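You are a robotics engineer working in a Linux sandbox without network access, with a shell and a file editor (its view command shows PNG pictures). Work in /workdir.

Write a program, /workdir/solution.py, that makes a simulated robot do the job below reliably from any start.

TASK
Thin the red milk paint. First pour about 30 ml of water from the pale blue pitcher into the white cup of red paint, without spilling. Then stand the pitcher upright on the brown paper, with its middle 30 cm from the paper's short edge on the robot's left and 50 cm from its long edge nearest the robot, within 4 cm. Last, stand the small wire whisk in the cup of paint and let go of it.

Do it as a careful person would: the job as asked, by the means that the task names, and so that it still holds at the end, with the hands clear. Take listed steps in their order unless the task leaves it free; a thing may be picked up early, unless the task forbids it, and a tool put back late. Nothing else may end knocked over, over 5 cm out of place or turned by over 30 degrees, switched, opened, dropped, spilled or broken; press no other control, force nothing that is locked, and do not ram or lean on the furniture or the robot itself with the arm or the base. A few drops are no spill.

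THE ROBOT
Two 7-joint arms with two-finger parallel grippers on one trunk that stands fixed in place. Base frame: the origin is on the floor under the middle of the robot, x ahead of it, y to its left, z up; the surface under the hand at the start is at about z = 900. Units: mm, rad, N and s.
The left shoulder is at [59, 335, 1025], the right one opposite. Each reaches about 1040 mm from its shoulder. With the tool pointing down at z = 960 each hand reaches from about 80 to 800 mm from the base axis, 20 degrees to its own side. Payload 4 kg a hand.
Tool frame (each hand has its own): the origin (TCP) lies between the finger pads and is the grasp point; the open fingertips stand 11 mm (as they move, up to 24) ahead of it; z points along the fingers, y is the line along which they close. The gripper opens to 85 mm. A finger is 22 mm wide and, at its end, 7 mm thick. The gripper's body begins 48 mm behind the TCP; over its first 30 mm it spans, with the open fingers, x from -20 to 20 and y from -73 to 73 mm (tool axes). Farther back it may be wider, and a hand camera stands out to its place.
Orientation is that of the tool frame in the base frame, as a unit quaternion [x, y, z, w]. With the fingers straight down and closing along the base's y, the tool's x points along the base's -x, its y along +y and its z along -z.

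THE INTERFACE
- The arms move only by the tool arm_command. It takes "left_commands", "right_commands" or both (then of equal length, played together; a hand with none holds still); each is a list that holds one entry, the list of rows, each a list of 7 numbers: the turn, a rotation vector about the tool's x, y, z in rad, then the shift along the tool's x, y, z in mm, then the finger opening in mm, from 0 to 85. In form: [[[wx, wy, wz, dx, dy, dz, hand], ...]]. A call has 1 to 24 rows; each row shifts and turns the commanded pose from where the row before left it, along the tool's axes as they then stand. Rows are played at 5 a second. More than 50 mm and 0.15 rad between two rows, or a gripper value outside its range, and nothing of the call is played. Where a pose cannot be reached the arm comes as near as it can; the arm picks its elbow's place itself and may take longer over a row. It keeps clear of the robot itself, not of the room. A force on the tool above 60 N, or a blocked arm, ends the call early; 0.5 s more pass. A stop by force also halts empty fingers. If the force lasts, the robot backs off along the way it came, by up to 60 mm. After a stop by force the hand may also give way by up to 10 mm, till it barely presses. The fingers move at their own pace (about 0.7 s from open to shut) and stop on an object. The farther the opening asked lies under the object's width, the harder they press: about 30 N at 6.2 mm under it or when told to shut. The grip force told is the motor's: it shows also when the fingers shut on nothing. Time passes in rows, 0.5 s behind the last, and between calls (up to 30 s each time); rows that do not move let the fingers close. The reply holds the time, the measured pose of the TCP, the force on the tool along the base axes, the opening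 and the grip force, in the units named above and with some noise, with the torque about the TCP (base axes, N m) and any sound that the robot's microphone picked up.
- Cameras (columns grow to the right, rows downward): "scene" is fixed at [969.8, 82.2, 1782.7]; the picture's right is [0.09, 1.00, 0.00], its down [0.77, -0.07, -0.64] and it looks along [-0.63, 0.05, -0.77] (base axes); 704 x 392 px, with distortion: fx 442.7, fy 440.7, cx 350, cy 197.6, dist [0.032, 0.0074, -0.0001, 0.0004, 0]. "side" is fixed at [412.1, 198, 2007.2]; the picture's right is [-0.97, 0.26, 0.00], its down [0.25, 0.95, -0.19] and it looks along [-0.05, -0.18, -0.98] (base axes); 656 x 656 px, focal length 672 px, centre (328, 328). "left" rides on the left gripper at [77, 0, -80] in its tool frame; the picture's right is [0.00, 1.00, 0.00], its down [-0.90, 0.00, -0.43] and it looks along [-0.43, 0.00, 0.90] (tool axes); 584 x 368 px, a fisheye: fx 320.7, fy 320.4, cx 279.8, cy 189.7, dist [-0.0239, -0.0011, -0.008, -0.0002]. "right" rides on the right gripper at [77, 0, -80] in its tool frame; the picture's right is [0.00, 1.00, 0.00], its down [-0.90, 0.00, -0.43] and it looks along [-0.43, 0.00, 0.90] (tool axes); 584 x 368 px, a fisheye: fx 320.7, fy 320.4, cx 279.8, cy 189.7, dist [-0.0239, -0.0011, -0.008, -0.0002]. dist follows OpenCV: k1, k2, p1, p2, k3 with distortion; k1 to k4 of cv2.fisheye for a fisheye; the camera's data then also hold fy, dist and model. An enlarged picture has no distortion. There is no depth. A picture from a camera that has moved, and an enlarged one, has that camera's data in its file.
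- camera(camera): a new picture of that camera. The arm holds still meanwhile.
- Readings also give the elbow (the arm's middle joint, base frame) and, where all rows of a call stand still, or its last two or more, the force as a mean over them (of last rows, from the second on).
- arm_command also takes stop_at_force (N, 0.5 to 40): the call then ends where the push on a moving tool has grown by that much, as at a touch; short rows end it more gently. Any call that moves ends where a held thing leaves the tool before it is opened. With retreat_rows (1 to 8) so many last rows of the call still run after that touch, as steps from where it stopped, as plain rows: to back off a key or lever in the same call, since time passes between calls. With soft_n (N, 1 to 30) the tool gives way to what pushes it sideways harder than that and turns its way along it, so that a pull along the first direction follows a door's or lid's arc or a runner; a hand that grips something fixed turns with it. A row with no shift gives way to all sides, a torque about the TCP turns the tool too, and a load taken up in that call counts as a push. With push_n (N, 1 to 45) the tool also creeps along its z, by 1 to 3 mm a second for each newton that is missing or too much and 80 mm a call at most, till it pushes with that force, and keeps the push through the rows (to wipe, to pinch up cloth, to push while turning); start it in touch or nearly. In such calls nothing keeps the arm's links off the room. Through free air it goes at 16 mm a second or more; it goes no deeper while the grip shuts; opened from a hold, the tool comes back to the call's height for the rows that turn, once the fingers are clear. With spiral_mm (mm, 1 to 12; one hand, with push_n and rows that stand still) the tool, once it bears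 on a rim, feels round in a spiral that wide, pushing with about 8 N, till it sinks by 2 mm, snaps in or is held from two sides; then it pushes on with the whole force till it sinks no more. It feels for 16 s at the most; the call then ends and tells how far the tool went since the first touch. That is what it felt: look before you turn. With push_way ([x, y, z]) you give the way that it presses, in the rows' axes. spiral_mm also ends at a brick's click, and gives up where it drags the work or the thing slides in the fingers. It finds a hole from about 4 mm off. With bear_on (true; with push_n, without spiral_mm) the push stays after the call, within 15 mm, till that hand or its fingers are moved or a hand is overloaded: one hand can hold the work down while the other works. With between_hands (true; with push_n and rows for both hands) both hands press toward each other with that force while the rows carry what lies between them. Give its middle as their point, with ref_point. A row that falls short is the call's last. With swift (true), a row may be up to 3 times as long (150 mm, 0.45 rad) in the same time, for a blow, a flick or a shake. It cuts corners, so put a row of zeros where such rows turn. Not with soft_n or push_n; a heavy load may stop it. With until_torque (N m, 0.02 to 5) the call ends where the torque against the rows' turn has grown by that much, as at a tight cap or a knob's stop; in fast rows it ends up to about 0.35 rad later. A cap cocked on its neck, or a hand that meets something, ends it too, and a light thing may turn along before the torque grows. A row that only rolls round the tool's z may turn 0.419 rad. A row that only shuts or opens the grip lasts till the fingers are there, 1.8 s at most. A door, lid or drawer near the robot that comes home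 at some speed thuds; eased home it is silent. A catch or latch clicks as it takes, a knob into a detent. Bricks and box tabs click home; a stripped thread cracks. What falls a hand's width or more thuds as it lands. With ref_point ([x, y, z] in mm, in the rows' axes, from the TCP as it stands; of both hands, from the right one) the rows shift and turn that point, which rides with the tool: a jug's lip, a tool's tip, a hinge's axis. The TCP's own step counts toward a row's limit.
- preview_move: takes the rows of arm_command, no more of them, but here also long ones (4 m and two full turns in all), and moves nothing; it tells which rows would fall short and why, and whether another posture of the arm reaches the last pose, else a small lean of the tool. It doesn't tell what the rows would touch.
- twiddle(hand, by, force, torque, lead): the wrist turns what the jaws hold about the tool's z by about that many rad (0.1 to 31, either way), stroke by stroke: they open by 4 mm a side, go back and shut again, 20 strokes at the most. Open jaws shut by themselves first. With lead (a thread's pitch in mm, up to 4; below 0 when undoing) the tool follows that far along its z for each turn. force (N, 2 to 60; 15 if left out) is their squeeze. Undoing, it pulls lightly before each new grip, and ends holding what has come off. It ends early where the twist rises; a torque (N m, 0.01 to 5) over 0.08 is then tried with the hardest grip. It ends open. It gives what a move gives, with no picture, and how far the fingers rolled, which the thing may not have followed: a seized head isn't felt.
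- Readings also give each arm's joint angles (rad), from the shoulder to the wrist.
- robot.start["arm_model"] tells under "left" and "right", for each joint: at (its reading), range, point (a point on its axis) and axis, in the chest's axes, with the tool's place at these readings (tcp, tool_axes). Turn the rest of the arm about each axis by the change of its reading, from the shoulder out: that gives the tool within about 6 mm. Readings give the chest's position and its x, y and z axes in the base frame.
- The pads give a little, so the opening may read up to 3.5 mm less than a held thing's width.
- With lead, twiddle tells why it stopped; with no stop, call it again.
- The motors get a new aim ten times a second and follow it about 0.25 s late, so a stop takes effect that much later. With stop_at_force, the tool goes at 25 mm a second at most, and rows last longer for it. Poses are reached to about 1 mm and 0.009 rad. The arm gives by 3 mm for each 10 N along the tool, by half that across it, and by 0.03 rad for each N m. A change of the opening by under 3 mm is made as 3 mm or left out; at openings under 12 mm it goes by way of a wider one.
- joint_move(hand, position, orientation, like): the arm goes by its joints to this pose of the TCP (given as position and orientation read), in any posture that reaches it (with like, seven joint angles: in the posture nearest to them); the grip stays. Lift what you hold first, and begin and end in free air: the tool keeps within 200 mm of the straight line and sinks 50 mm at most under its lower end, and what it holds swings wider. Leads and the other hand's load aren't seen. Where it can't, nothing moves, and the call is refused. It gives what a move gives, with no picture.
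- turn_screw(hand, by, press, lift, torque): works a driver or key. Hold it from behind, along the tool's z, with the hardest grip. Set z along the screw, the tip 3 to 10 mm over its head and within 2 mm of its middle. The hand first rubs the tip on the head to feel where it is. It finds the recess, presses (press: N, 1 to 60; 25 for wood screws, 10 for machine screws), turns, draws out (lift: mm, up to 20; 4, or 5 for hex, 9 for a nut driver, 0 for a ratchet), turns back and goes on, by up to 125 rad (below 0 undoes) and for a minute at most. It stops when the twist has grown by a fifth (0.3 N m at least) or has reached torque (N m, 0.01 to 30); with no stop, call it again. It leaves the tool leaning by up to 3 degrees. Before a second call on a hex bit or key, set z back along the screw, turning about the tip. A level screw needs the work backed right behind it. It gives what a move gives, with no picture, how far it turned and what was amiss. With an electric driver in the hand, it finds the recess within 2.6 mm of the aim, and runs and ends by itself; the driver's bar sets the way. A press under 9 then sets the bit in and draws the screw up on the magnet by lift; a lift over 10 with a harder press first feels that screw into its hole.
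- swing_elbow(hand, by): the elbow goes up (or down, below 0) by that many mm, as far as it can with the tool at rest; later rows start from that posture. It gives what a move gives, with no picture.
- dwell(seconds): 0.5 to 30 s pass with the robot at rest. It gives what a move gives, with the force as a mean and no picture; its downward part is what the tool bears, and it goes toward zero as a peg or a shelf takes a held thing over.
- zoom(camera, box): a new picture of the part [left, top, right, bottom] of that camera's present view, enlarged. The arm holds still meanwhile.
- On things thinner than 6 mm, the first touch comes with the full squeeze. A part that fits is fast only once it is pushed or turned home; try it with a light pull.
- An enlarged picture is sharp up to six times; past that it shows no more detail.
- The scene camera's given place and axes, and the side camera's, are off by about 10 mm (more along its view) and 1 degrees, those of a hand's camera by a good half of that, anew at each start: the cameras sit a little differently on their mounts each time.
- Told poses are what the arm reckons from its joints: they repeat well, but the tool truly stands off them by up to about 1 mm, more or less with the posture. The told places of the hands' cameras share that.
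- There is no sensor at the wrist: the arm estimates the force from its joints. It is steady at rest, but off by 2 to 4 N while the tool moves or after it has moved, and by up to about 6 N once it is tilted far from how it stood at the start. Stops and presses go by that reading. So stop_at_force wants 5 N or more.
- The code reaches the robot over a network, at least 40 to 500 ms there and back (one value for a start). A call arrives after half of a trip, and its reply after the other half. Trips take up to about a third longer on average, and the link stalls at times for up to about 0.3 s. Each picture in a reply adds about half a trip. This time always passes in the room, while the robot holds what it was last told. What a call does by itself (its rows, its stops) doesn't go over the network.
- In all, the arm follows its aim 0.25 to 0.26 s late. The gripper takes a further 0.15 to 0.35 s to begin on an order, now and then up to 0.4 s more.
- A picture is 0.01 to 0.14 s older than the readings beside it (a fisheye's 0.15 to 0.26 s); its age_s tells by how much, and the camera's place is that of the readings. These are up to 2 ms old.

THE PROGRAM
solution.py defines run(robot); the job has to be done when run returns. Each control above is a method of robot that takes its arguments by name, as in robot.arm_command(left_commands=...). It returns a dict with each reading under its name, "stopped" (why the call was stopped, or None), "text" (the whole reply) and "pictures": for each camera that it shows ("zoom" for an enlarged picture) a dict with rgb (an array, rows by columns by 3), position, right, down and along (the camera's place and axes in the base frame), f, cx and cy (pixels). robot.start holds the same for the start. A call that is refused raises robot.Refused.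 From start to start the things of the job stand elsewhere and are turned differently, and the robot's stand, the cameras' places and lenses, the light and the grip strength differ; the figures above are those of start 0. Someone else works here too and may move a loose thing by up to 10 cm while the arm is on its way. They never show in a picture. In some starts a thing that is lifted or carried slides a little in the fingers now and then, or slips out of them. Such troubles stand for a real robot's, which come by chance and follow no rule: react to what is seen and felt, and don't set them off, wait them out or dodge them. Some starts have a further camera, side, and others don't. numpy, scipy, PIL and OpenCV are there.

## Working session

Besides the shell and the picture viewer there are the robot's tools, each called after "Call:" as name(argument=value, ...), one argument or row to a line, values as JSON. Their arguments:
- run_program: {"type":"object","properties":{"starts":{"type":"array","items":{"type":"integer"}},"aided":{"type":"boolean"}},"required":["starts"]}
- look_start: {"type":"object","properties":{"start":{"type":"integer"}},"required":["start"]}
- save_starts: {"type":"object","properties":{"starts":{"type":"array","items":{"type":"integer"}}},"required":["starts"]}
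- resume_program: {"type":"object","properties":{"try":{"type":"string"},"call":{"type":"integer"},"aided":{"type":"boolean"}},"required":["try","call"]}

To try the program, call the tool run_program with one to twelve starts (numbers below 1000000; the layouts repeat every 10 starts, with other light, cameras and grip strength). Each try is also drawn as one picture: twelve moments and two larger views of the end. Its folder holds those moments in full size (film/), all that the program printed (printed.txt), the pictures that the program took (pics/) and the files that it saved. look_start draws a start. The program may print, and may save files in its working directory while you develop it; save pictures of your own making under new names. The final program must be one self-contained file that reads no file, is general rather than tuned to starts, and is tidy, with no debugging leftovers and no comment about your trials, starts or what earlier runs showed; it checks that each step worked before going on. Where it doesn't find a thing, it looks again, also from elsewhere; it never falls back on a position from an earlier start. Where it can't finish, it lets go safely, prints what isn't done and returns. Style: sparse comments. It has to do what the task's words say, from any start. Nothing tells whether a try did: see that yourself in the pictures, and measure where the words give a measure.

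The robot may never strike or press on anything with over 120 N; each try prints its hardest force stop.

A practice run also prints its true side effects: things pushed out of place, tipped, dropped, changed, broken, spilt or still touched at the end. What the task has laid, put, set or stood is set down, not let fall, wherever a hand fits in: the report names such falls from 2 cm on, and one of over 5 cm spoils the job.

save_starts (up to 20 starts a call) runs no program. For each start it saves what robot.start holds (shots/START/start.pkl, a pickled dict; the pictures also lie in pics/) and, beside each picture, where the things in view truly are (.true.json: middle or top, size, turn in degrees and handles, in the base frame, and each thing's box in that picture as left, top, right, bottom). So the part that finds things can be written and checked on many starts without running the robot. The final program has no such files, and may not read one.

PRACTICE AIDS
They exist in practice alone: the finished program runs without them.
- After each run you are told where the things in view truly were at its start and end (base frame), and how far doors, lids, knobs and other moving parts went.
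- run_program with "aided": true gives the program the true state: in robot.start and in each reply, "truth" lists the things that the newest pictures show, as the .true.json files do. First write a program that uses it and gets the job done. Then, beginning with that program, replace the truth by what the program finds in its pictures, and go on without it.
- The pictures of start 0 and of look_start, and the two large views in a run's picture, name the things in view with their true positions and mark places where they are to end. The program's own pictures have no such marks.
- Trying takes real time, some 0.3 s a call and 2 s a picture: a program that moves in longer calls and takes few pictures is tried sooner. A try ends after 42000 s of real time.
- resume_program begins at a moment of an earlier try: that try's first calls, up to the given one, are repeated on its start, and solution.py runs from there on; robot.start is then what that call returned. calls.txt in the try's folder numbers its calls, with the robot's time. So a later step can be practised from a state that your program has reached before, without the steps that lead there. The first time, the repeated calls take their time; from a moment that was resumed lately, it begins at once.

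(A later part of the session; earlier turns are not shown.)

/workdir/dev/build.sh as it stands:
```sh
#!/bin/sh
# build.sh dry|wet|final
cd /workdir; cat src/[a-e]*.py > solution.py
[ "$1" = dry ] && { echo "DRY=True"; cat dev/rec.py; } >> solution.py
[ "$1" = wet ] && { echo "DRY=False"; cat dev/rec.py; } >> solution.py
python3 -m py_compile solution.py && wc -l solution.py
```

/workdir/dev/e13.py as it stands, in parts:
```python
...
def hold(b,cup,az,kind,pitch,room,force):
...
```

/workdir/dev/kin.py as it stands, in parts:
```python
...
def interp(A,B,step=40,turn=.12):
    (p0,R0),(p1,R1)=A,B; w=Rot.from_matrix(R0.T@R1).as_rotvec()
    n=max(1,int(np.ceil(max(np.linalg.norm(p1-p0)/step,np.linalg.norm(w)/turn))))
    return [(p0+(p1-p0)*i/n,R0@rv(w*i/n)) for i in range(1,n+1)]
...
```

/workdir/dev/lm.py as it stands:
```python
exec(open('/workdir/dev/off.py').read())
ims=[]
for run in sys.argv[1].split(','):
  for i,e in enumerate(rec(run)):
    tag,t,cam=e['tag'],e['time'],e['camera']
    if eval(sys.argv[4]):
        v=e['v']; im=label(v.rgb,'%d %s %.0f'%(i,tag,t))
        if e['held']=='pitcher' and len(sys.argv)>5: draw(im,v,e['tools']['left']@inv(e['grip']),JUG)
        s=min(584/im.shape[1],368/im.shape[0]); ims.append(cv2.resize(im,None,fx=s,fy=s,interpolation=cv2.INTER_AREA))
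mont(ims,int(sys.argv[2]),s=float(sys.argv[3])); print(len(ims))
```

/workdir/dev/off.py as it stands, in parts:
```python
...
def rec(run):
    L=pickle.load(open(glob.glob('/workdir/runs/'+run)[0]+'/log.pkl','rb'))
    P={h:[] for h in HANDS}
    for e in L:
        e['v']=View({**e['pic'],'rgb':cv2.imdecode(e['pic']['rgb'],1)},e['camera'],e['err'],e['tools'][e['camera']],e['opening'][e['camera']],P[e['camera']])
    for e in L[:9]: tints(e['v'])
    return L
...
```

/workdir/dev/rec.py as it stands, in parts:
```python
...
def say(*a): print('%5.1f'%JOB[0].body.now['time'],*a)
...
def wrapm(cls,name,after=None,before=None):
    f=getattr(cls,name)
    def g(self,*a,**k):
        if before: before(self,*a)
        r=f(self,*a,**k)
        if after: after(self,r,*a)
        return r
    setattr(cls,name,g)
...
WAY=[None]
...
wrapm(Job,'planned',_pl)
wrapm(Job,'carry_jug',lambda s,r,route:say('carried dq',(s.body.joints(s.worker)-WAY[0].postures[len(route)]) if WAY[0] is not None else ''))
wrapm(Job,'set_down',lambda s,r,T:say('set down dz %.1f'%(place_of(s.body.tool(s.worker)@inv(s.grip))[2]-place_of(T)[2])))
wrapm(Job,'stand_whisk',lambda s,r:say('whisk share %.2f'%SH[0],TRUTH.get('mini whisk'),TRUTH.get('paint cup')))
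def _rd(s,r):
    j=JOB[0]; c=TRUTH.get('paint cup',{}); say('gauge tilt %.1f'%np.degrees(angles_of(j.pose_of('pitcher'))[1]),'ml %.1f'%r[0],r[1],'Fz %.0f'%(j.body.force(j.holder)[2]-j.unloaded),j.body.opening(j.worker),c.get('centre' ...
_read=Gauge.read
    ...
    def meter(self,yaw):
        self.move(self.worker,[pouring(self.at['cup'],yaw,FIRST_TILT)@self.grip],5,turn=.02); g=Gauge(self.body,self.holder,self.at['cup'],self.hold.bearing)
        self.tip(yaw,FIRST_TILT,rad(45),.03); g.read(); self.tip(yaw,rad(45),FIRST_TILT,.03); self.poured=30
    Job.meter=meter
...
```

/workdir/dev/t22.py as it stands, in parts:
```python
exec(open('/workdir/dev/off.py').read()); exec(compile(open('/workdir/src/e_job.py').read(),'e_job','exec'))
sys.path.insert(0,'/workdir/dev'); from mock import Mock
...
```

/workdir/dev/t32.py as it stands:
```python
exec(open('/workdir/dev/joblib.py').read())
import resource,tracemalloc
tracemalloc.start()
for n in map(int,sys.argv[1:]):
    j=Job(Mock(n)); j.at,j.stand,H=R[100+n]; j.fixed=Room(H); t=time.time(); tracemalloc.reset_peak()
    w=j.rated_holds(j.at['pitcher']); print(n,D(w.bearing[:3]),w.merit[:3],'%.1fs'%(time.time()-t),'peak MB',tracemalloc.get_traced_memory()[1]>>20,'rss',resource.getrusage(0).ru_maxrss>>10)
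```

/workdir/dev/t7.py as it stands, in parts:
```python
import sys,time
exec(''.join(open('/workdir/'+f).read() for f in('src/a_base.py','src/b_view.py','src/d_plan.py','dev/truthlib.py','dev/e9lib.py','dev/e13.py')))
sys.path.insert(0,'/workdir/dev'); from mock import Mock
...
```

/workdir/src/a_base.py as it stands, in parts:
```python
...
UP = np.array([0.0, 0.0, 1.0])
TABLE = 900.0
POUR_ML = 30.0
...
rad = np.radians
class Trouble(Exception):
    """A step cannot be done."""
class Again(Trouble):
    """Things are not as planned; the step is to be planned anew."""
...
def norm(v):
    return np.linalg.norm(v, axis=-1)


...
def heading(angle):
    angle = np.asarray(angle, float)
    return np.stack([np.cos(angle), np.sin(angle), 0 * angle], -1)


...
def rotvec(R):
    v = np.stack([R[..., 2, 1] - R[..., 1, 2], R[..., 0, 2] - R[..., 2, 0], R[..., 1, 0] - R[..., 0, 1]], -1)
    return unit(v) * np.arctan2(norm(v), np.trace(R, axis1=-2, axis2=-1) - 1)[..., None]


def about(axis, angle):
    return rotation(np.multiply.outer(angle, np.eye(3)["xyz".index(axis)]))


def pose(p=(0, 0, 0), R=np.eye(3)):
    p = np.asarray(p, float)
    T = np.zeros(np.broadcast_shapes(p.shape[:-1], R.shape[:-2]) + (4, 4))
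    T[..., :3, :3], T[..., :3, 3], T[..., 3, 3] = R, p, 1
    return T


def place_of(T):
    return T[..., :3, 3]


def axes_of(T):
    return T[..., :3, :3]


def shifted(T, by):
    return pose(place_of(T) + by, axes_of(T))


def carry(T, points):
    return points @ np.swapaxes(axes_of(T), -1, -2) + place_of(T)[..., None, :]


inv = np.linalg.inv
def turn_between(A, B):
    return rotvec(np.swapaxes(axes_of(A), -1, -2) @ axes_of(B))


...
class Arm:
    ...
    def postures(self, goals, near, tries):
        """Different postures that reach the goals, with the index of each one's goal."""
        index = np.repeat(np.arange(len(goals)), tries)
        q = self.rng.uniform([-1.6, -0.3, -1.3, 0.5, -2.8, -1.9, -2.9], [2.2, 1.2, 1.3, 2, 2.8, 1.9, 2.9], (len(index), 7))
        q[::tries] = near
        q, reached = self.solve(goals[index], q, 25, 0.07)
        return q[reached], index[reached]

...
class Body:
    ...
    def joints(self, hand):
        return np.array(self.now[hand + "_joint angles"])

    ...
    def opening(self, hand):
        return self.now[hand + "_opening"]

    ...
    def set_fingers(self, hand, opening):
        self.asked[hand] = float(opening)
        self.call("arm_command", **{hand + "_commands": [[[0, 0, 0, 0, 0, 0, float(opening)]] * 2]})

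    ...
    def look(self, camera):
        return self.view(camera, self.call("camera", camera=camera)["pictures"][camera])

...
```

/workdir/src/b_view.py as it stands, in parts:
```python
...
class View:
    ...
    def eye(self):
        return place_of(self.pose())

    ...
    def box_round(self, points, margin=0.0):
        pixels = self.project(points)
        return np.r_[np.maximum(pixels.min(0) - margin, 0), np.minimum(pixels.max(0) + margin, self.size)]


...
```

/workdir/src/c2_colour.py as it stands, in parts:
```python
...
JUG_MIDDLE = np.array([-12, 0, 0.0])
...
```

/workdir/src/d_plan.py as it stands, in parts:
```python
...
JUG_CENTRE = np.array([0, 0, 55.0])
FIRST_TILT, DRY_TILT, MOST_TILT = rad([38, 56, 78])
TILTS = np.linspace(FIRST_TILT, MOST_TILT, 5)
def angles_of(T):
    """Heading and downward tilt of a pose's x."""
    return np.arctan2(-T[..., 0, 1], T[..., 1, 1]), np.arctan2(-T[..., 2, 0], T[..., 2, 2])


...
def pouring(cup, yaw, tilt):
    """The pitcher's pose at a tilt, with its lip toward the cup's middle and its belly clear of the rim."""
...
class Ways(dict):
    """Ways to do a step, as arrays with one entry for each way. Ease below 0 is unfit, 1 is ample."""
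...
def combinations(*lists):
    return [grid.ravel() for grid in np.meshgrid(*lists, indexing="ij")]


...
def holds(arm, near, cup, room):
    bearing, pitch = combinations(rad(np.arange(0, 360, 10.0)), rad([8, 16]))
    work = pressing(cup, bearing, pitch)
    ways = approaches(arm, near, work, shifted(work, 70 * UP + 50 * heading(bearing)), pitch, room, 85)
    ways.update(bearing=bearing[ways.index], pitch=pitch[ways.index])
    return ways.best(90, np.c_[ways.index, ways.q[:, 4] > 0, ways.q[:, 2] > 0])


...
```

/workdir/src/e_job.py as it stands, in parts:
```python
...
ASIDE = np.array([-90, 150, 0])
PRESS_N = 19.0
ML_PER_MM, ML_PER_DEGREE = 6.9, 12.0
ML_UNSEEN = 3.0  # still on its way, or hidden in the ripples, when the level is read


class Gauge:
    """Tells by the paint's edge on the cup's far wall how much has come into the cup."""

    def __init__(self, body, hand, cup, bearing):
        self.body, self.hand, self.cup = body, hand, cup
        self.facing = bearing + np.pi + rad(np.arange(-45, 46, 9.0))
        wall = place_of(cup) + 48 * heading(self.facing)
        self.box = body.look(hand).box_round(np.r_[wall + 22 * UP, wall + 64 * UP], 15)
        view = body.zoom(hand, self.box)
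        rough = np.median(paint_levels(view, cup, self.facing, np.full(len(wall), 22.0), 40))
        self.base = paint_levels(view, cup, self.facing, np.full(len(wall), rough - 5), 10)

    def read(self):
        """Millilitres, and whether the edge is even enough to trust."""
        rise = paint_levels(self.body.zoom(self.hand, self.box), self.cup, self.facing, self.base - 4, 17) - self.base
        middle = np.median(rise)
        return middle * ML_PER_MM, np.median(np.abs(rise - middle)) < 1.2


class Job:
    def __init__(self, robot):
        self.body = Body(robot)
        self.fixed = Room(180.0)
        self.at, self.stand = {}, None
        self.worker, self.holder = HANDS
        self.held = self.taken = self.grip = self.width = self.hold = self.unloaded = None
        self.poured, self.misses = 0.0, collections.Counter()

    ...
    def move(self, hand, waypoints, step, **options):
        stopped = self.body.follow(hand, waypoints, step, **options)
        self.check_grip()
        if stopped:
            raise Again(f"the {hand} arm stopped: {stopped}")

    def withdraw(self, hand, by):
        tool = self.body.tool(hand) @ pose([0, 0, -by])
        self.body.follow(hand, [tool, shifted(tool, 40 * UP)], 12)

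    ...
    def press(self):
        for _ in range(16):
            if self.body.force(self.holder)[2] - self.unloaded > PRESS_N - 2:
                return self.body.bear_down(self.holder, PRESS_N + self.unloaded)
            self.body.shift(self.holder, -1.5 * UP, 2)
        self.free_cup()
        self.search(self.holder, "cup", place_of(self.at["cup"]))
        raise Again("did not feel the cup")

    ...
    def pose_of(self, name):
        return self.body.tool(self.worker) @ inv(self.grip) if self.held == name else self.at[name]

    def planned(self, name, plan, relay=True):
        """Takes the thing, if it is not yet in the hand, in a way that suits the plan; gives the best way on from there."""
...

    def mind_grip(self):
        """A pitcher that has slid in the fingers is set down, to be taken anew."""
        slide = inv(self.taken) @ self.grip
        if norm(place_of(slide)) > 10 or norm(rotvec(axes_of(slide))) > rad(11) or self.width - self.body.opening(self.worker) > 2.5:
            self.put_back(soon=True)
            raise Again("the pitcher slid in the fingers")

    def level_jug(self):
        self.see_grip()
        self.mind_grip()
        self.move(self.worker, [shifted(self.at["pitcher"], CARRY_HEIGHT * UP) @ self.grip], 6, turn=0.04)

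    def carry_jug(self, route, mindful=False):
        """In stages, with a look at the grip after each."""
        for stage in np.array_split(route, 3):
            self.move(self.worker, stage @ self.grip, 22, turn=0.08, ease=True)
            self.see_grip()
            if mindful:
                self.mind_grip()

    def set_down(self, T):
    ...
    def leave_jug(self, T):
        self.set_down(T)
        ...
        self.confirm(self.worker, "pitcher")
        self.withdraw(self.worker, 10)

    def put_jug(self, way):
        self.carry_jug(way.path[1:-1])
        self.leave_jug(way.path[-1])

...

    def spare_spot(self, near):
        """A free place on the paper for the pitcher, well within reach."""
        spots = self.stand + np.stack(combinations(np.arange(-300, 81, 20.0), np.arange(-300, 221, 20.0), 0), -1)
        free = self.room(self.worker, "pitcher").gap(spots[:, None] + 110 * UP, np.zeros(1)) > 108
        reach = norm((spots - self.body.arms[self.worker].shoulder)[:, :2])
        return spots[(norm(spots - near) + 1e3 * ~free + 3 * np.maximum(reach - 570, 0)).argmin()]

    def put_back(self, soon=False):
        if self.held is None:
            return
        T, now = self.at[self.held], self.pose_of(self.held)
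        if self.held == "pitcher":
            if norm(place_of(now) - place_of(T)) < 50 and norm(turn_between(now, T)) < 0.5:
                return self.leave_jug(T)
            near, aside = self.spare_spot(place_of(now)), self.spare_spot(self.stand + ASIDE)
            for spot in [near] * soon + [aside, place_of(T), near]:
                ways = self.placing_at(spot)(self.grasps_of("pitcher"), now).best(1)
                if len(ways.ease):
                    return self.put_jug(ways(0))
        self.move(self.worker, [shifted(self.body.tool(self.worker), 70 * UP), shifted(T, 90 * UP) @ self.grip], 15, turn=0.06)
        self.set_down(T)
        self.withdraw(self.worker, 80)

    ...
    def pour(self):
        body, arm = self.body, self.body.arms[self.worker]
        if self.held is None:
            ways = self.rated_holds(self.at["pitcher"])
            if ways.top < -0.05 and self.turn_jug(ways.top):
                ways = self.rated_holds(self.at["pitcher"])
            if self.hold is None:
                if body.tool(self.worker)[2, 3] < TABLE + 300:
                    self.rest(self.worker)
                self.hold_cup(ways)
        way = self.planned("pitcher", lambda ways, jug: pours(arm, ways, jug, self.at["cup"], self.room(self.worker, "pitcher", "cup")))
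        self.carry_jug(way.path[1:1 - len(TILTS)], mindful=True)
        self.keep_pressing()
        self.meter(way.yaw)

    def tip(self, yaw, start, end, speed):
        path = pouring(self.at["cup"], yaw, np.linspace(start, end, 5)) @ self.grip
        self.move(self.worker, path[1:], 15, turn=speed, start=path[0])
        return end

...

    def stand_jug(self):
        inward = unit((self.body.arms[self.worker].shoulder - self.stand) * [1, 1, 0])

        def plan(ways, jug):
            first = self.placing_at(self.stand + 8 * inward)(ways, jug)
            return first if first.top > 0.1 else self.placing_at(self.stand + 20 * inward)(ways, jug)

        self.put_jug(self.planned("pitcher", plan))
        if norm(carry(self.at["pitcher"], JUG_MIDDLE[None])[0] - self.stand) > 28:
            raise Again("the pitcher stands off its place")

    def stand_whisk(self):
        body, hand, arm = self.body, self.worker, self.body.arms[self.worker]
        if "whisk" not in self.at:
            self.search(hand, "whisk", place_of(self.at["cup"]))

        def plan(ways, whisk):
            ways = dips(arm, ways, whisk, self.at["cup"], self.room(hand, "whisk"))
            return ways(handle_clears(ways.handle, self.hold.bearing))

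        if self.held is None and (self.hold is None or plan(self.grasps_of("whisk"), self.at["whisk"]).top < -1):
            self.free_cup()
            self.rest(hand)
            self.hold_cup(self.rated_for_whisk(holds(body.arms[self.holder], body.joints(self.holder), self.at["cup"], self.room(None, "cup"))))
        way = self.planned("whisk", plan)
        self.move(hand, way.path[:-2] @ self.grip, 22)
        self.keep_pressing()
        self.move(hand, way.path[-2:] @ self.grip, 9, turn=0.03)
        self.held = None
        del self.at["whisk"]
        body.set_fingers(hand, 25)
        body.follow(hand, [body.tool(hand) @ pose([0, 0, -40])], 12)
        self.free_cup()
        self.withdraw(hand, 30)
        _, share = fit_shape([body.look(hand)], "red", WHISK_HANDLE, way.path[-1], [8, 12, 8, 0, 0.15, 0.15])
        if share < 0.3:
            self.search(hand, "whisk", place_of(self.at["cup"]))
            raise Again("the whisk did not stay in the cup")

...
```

```bash
cd /workdir; python - <<'P'
def sub(path, old, new):
    s=open(path).read(); assert s.count(old)==1, (path, old, s.count(old)); open(path,'w').write(s.replace(old,new))
E='src/e_job.py'; Dp='src/d_plan.py'
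sub(E,'''PRESS_N = 19.0
ML_PER_MM, ML_PER_DEGREE = 6.9, 12.0
ML_UNSEEN = 3.0  # still on its way, or hidden in the ripples, when the level is read
''','''PRESS_N = 30.0
ML_PER_MM = 7.1
ML_UNSEEN = 3.0  # a stirred surface reads this much too low
''')
s=open(E).read()
a=s.index('class Gauge:'); b=s.index('class Job:')
s=s[:a]+'''class Gauge:
    """Tells by the liquid's edge on the cup's far wall how much has come into the cup."""

    def __init__(self, body, hand, cup, bearing):
        self.body, self.hand, self.cup = body, hand, cup
        self.facing = bearing + np.pi + rad(np.arange(-45, 46, 9.0))
        wall = place_of(cup) + 48 * heading(self.facing)
        self.box = body.look(hand).box_round(np.r_[wall + 22 * UP, wall + 64 * UP], 15)
        view = body.zoom(hand, self.box)
        rough = np.median(paint_levels(view, cup, self.facing, np.full(len(wall), 22.0), 40))
        self.base = paint_levels(view, cup, self.facing, np.full(len(wall), rough - 5), 10)
        if np.median(np.abs(self.base - rough)) > 1.5:
            raise Again("the paint's level is not to be seen")
        self.readings = [(body.now["time"] - 1, 0.0)]

    def read(self):
        """Millilitres added, and millilitres a second."""
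        rise = paint_levels(self.body.zoom(self.hand, self.box), self.cup, self.facing, self.base - 4, 15) - self.base
        now, added = self.body.now["time"], max(np.median(rise) * ML_PER_MM, -ML_UNSEEN)
        then, earlier = [reading for reading in self.readings if reading[0] < now - 0.9][-1]
        self.readings.append((now, added))
        return added, np.clip((added - earlier) / (now - then), 0, 10)


'''+s[b:]
a=s.index('    def tip(self'); b=s.index('    def stand_jug')
s=s[:a]+'''    def tip(self, yaw, tilt, speed):
        path = pouring(self.at["cup"], yaw, np.linspace(self.tilt, tilt, 5)) @ self.grip
        self.tilt = tilt
        self.move(self.worker, path[1:], 15, turn=speed, start=path[0])

    def meter(self, yaw):
        """Lets water run, tips back and reads the level, till enough is in."""
        self.tilt, brink, before = FIRST_TILT, DRY_TILT, self.poured
        self.move(self.worker, [pouring(self.at["cup"], yaw, self.tilt) @ self.grip], 5, turn=0.02)
        gauge = Gauge(self.body, self.holder, self.at["cup"], self.hold.bearing)
        try:
            while self.poured < POUR_ML - 7:
                self.tip(yaw, brink, 0.03)
                self.trickle(yaw, gauge, before)
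                brink = self.tilt - rad(1)
                self.tip(yaw, brink - rad(12), 0.06)
                self.body.wait(1.5)
                self.poured = before + gauge.read()[0] + ML_UNSEEN
        finally:
            if self.held:
                self.tip(yaw, FIRST_TILT, 0.04)

    def trickle(self, yaw, gauge, before):
        """Tilts on whenever too little runs, till what is in and what will come before the stop make the measure."""
        tipped = self.body.now["time"]
        while True:
            asked = self.body.now["time"]
            added, flow = gauge.read()
            now, self.poured = self.body.now["time"], before + added + ML_UNSEEN
            missing = POUR_ML - self.poured - flow * (0.6 + 1.5 * (now - asked))
            if missing <= 0:
                return
            if added < 4 or flow < 2.5 and now > tipped + 1:
                if self.tilt > MOST_TILT + rad(12):
                    raise Trouble("the pitcher gives no more water")
                self.tip(yaw, self.tilt + rad(np.clip(missing / 12, 0.5, 1.5)), 0.03)
                tipped = self.body.now["time"]

'''+s[b:]
open(E,'w').write(s)
sub(E,'self.width = self.hold = self.unloaded = None','self.width = self.tilt = self.hold = self.unloaded = None')
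sub(Dp,'rad([38, 56, 78])','rad([38, 57, 78])')
sub(E,'for _ in range(16):\n            if self.body.force','for _ in range(22):\n            if self.body.force')
sub(Dp,'shifted(work, 70 * UP + 50 * heading(bearing)), pitch, room, 85)','shifted(work, 70 * UP + 50 * heading(bearing)), 4 * pitch ** 2, room, 85)')
sub(E,'''    def mind_grip(self):
        """A pitcher that has slid in the fingers is set down, to be taken anew."""
        slide = inv(self.taken) @ self.grip
        if norm(place_of(slide)) > 10 or norm(rotvec(axes_of(slide))) > rad(11) or self.width - self.body.opening(self.worker) > 2.5:
            self.put_back(soon=True)
            raise Again("the pitcher slid in the fingers")
''','''    def mind_grip(self, strictly=True):
        """A pitcher that has slid in the fingers is set down, to be taken anew; unless strictly, only on a free spot under it."""
        slide = inv(self.taken) @ self.grip
        if norm(place_of(slide)) > 10 or norm(rotvec(axes_of(slide))) > rad(11) or self.width - self.body.opening(self.worker) > 2.5:
            now = self.pose_of("pitcher")
            below = carry(now, JUG_CENTRE[None])[0] * [1, 1, 0] + TABLE * UP
            spot = self.spare_spot(below, np.inf)
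            if norm(spot - below) < 50:
                self.leave_jug(pose(spot, about("z", angles_of(now)[0])))
            elif strictly:
                self.put_back(soon=True)
            else:
                return
            raise Again("the pitcher slid in the fingers")
''')
sub(E,'''    def carry_jug(self, route, mindful=False):''','''    def carry_jug(self, route, strictly):''')
sub(E,'''            if mindful:
                self.mind_grip()
''','''            self.mind_grip(strictly)
''')
sub(E,'self.carry_jug(way.path[1:-1])','self.carry_jug(way.path[1:-1], strictly=False)')
sub(E,'mindful=True','strictly=True')
sub(E,'''    def spare_spot(self, near):
        """A free place on the paper for the pitcher, well within reach."""
        spots = self.stand + np.stack(combinations(np.arange(-300, 81, 20.0), np.arange(-300, 221, 20.0), 0), -1)''','''    def spare_spot(self, near, within=570):
        """A free place on the paper for the pitcher, not too far from the shoulder."""
        spots = self.stand + np.stack(combinations(np.arange(-380, 121, 20.0), np.arange(-500, 221, 20.0), 0), -1)''')
sub(E,'np.maximum(reach - 570, 0)','np.maximum(reach - within, 0)')
sub(E,'''        self.put_jug(self.planned("pitcher", plan))
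        if norm(carry(self.at["pitcher"], JUG_MIDDLE[None])[0] - self.stand) > 28:
            raise Again("the pitcher stands off its place")
''','''        def off():
            return self.held or norm(carry(self.at["pitcher"], JUG_MIDDLE[None])[0] - self.stand) > 28

        if off():
            self.put_jug(self.planned("pitcher", plan))
        if off():
            raise Again("the pitcher stands off its place")
''')
R='dev/rec.py'
s=open(R).read()
s=s.replace("wrapm(Job,'carry_jug',lambda s,r,route:say('carried dq',(s.body.joints(s.worker)-WAY[0].postures[len(route)]) if WAY[0] is not None else ''))\n","")
s=s.replace("'ml %.1f'%r[0],r[1],","'ml %.1f'%r[0],'%.1f'%r[1],")
s=s.replace("self.tip(yaw,FIRST_TILT,rad(45),.03); g.read(); self.tip(yaw,rad(45),FIRST_TILT,.03)","self.tilt=FIRST_TILT; self.tip(yaw,rad(44),.03); g.read(); self.tip(yaw,FIRST_TILT,.03)")
open(R,'w').write(s)
P
cat > dev/t38.py <<'P'
exec(open('/workdir/dev/off.py').read()); exec(open('/workdir/src/e_job.py').read())
rng=np.random.default_rng(1)
class Sim:
    def __init__(s,rtt):
        s.rtt=rtt; s.now={'time':0.}; s.t=0; s.th=s.cmd=38.; s.ths=rng.uniform(62,71); s.tau=rng.uniform(3.5,7); s.V=0; s.H=[(-9,0)]; s.wake=None; s.early=rng.uniform(0,3); s.rate=0; s.fast=0; s.surge=rng.uniform(1,3.5); s.last=0; s.noise=rng.choice([.7,1.5,3]); s.n=0
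    def run(s,T):
        for _ in range(int(T/.02+.5)):
            s.t+=.02; s.cmd+=s.rate*.02; d=(s.cmd-s.th)*.02/.25; s.th+=d
            E=15*(s.th-s.ths)-s.V; s.fast+=(d*s.surge if E>0 else 0); s.fast=max(s.fast,0); q=max(E,0)/s.tau+s.fast/.4; s.fast-=s.fast/.4*.02; s.V+=q*.02; s.H.append((s.t,s.V))
            if q>.3: s.last=s.t
            if s.wake is None and s.th>s.ths-s.early: s.wake=s.t
    def half(s): s.run(s.rtt*.5*(1+rng.exponential(.25))+(.3*rng.random() if rng.random()<.03 else 0))
    def tip(s,to,speed):
        s.half(); n=int(np.ceil(abs(rad(to-s.cmd))/speed+1e-9)); s.rate=(to-s.cmd)/(n*.2); s.run(n*.2); s.rate=0; s.cmd=to; s.run(.5); s.now['time']=s.t; s.half()
    def wait(s,T): s.half(); s.run(T); s.now['time']=s.t; s.half()
    def zoom(s,*a):
        s.n+=1; s.half(); s.now['time']=s.t; v=np.interp(s.t-.55,*zip(*s.H))+(0 if s.wake is None else -(9 if s.t-s.wake<.8 else 4)+rng.normal()*s.noise); s.half(); s.half(); s.run(.06); return v
paint_levels=lambda v,*a:np.full(11,v/ML_PER_MM)
def ginit(g,body,*a): g.body=body; g.hand=g.box=g.cup=g.facing=None; g.base=np.zeros(11); g.readings=[(-1,0.)]
Gauge.__init__=ginit
def tip(j,yaw,tilt,speed): j.tilt=tilt; j.body.tip(np.degrees(tilt),speed)
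Job.tip=tip; Job.move=lambda *a,**k:None
for rtt in (.05,.15,.3,.5):
    R=[]
    for k in range(120):
        j=Job.__new__(Job); j.body=Sim(rtt); j.poured=0; j.held='pitcher'; j.at={'cup':np.eye(4)}; j.grip=np.eye(4); j.worker=j.holder=0; j.hold=Ways(bearing=0); j.meter(0.); R.append((j.body.V,j.body.last-j.body.wake,j.body.n,j.poured-j.body.V))
    R=np.array(R); print(rtt,np.percentile(R[:,0],[0,5,50,95,100]).round(1),'awake',R[:,1].mean().round(1),'pics',R[:,2].mean().round(),R[:,3].mean().round(1))
P
python dev/t38.py
```

```text
0.05 [24.4 26.8 30.3 34.4 41.6] awake 5.1 pics 17.0 -0.8
0.15 [21.8 24.7 29.6 33.8 35.4] awake 6.2 pics 14.0 -0.5
0.3 [23.8 25.1 30.2 34.9 39.4] awake 8.5 pics 14.0 -0.9
0.5 [19.9 24.6 30.6 36.5 43.6] awake 10.9 pics 12.0 -0.9
```

```bash
cd /workdir; python - <<'P'
def sub(path, old, new):
    s=open(path).read(); assert s.count(old)==1, (path, old, s.count(old)); open(path,'w').write(s.replace(old,new))
E='src/e_job.py'
s=open(E).read()
a=s.index('    def mind_grip('); b=s.index('    def level_jug')
s=s[:a]+'''    def mind_grip(self, strictly=True):
        """A pitcher that has slid in the fingers is set down, to be taken anew; unless strictly, only if it can be at once."""
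        slide = inv(self.taken) @ self.grip
        slid = norm(place_of(slide)) > 10 or norm(rotvec(axes_of(slide))) > rad(11) or self.width - self.body.opening(self.worker) > 2.5
        if slid and (strictly or self.place_below() is not None):
            self.put_back(soon=True)
            raise Again("the pitcher slid in the fingers")

    def place_below(self):
        """Where the pitcher in the hand can be stood at once, or None."""
        T, now = self.at["pitcher"], self.pose_of("pitcher")
        if norm(place_of(now) - place_of(T)) < 50 and norm(turn_between(now, T)) < 0.5:
            return T
        below = np.r_[carry(now, JUG_CENTRE[None])[0, :2], TABLE]
        spot = self.spare_spot(below, np.inf)
        return pose(spot, about("z", angles_of(now)[0])) if norm(spot - below) < 50 else None

'''+s[b:]
open(E,'w').write(s)
sub(E,'''            if norm(place_of(now) - place_of(T)) < 50 and norm(turn_between(now, T)) < 0.5:
                return self.leave_jug(T)
            near, aside''','''            below = self.place_below()
            if below is T or soon and below is not None:
                return self.leave_jug(below)
            near, aside''')
P
python dev/lm.py "034_start12[0],034_start121,034_start122,034_start123,034_start124,034_start125,034_start126,034_start127,034_start128,034_start129" 4 0.6 "tag=='stand_whisk'"
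```

```text
10
```

View /workdir/dev/m.png

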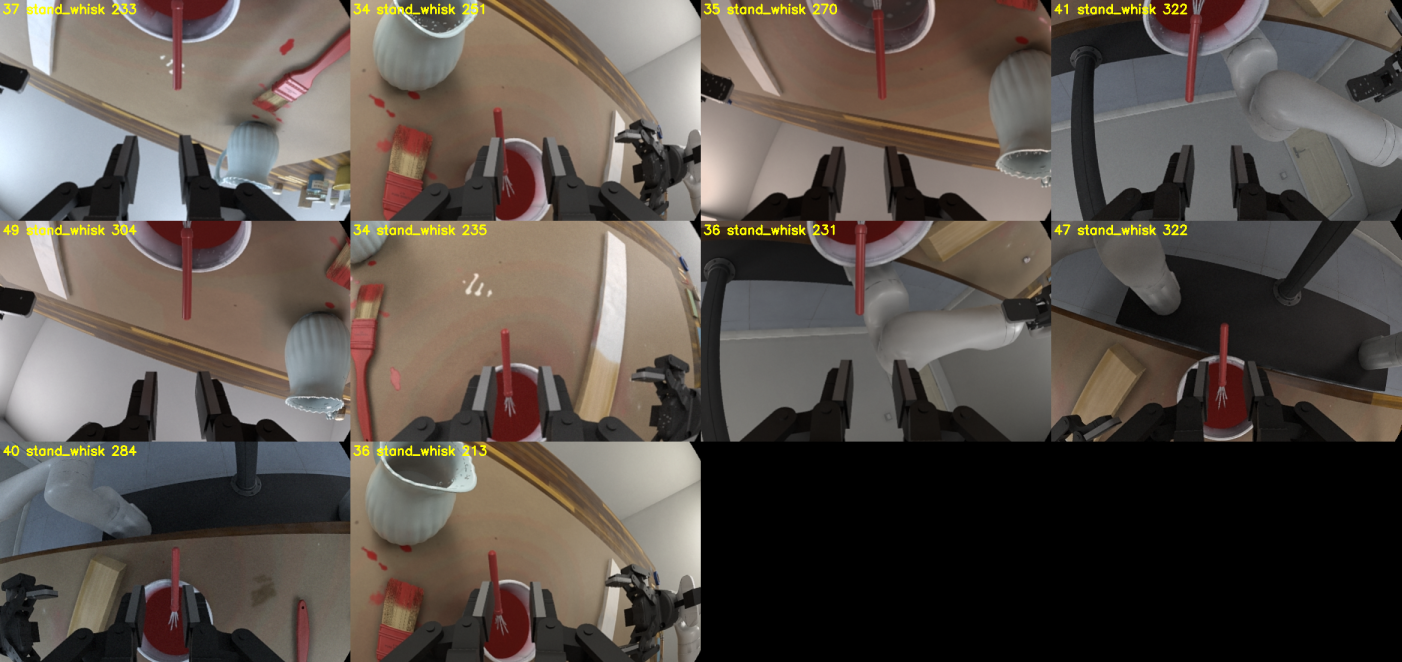

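```bash
cd /workdir; python - <<'P'
def sub(path, old, new):
    s=open(path).read(); assert s.count(old)==1, (path, old, s.count(old)); open(path,'w').write(s.replace(old,new))
sub('src/e_job.py','''        self.withdraw(hand, 30)
''','''        self.withdraw(hand, 30)
        body.set_fingers(hand, 70)
''')
P
cat > dev/sum2.sh <<'P'
#!/bin/sh
cd /workdir; for D in runs/$1*; do O=$D/out.txt; echo "== ${D#*start} $(grep -h -E ' press ' $O | tr -s ' ' | cut -c1-50 | tr '\n' '|')"; grep gauge $O | awk '{printf "%s/%s ", $4,$6; r[NR]=$NF; t[NR]=$1} END{for(i=2;i<=NR;i++){x=(r[i]-r[i-1])/(t[i]-t[i-1]); if(x>m)m=x}; printf " dt %.1f", t[NR-1]-t[NR-2]}' | tail -c ${2:-150}; echo; grep -h -E "FINAL|again|end real|Stopped|Could|whisk share|SOUND|REFUSED|Error" $O | tr -s ' ' | sed 's/None//g; s/Trying again: //' | cut -c1-60 | tr '\n' '|'; echo; done
P
chmod +x dev/sum2.sh; python dev/t32.py 0 3 5 7 8; dev/build.sh wet
```

```text
0 [-90 -90 -90] [0.29 0.28 0.28] 8.3s peak MB 68 rss 172
3 [-70 170 -60] [-0.26 -0.38 -0.38] 6.1s peak MB 68 rss 176
5 [-100 -100 -100] [0.12 0.12 0.02] 8.1s peak MB 68 rss 178
7 [-60 -70 -70] [-0.16 -0.34 -0.34] 6.1s peak MB 68 rss 178
8 [-80 -70 -70] [-0.88 -0.97 -0.97] 5.9s peak MB 68 rss 187
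1660 solution.py
```

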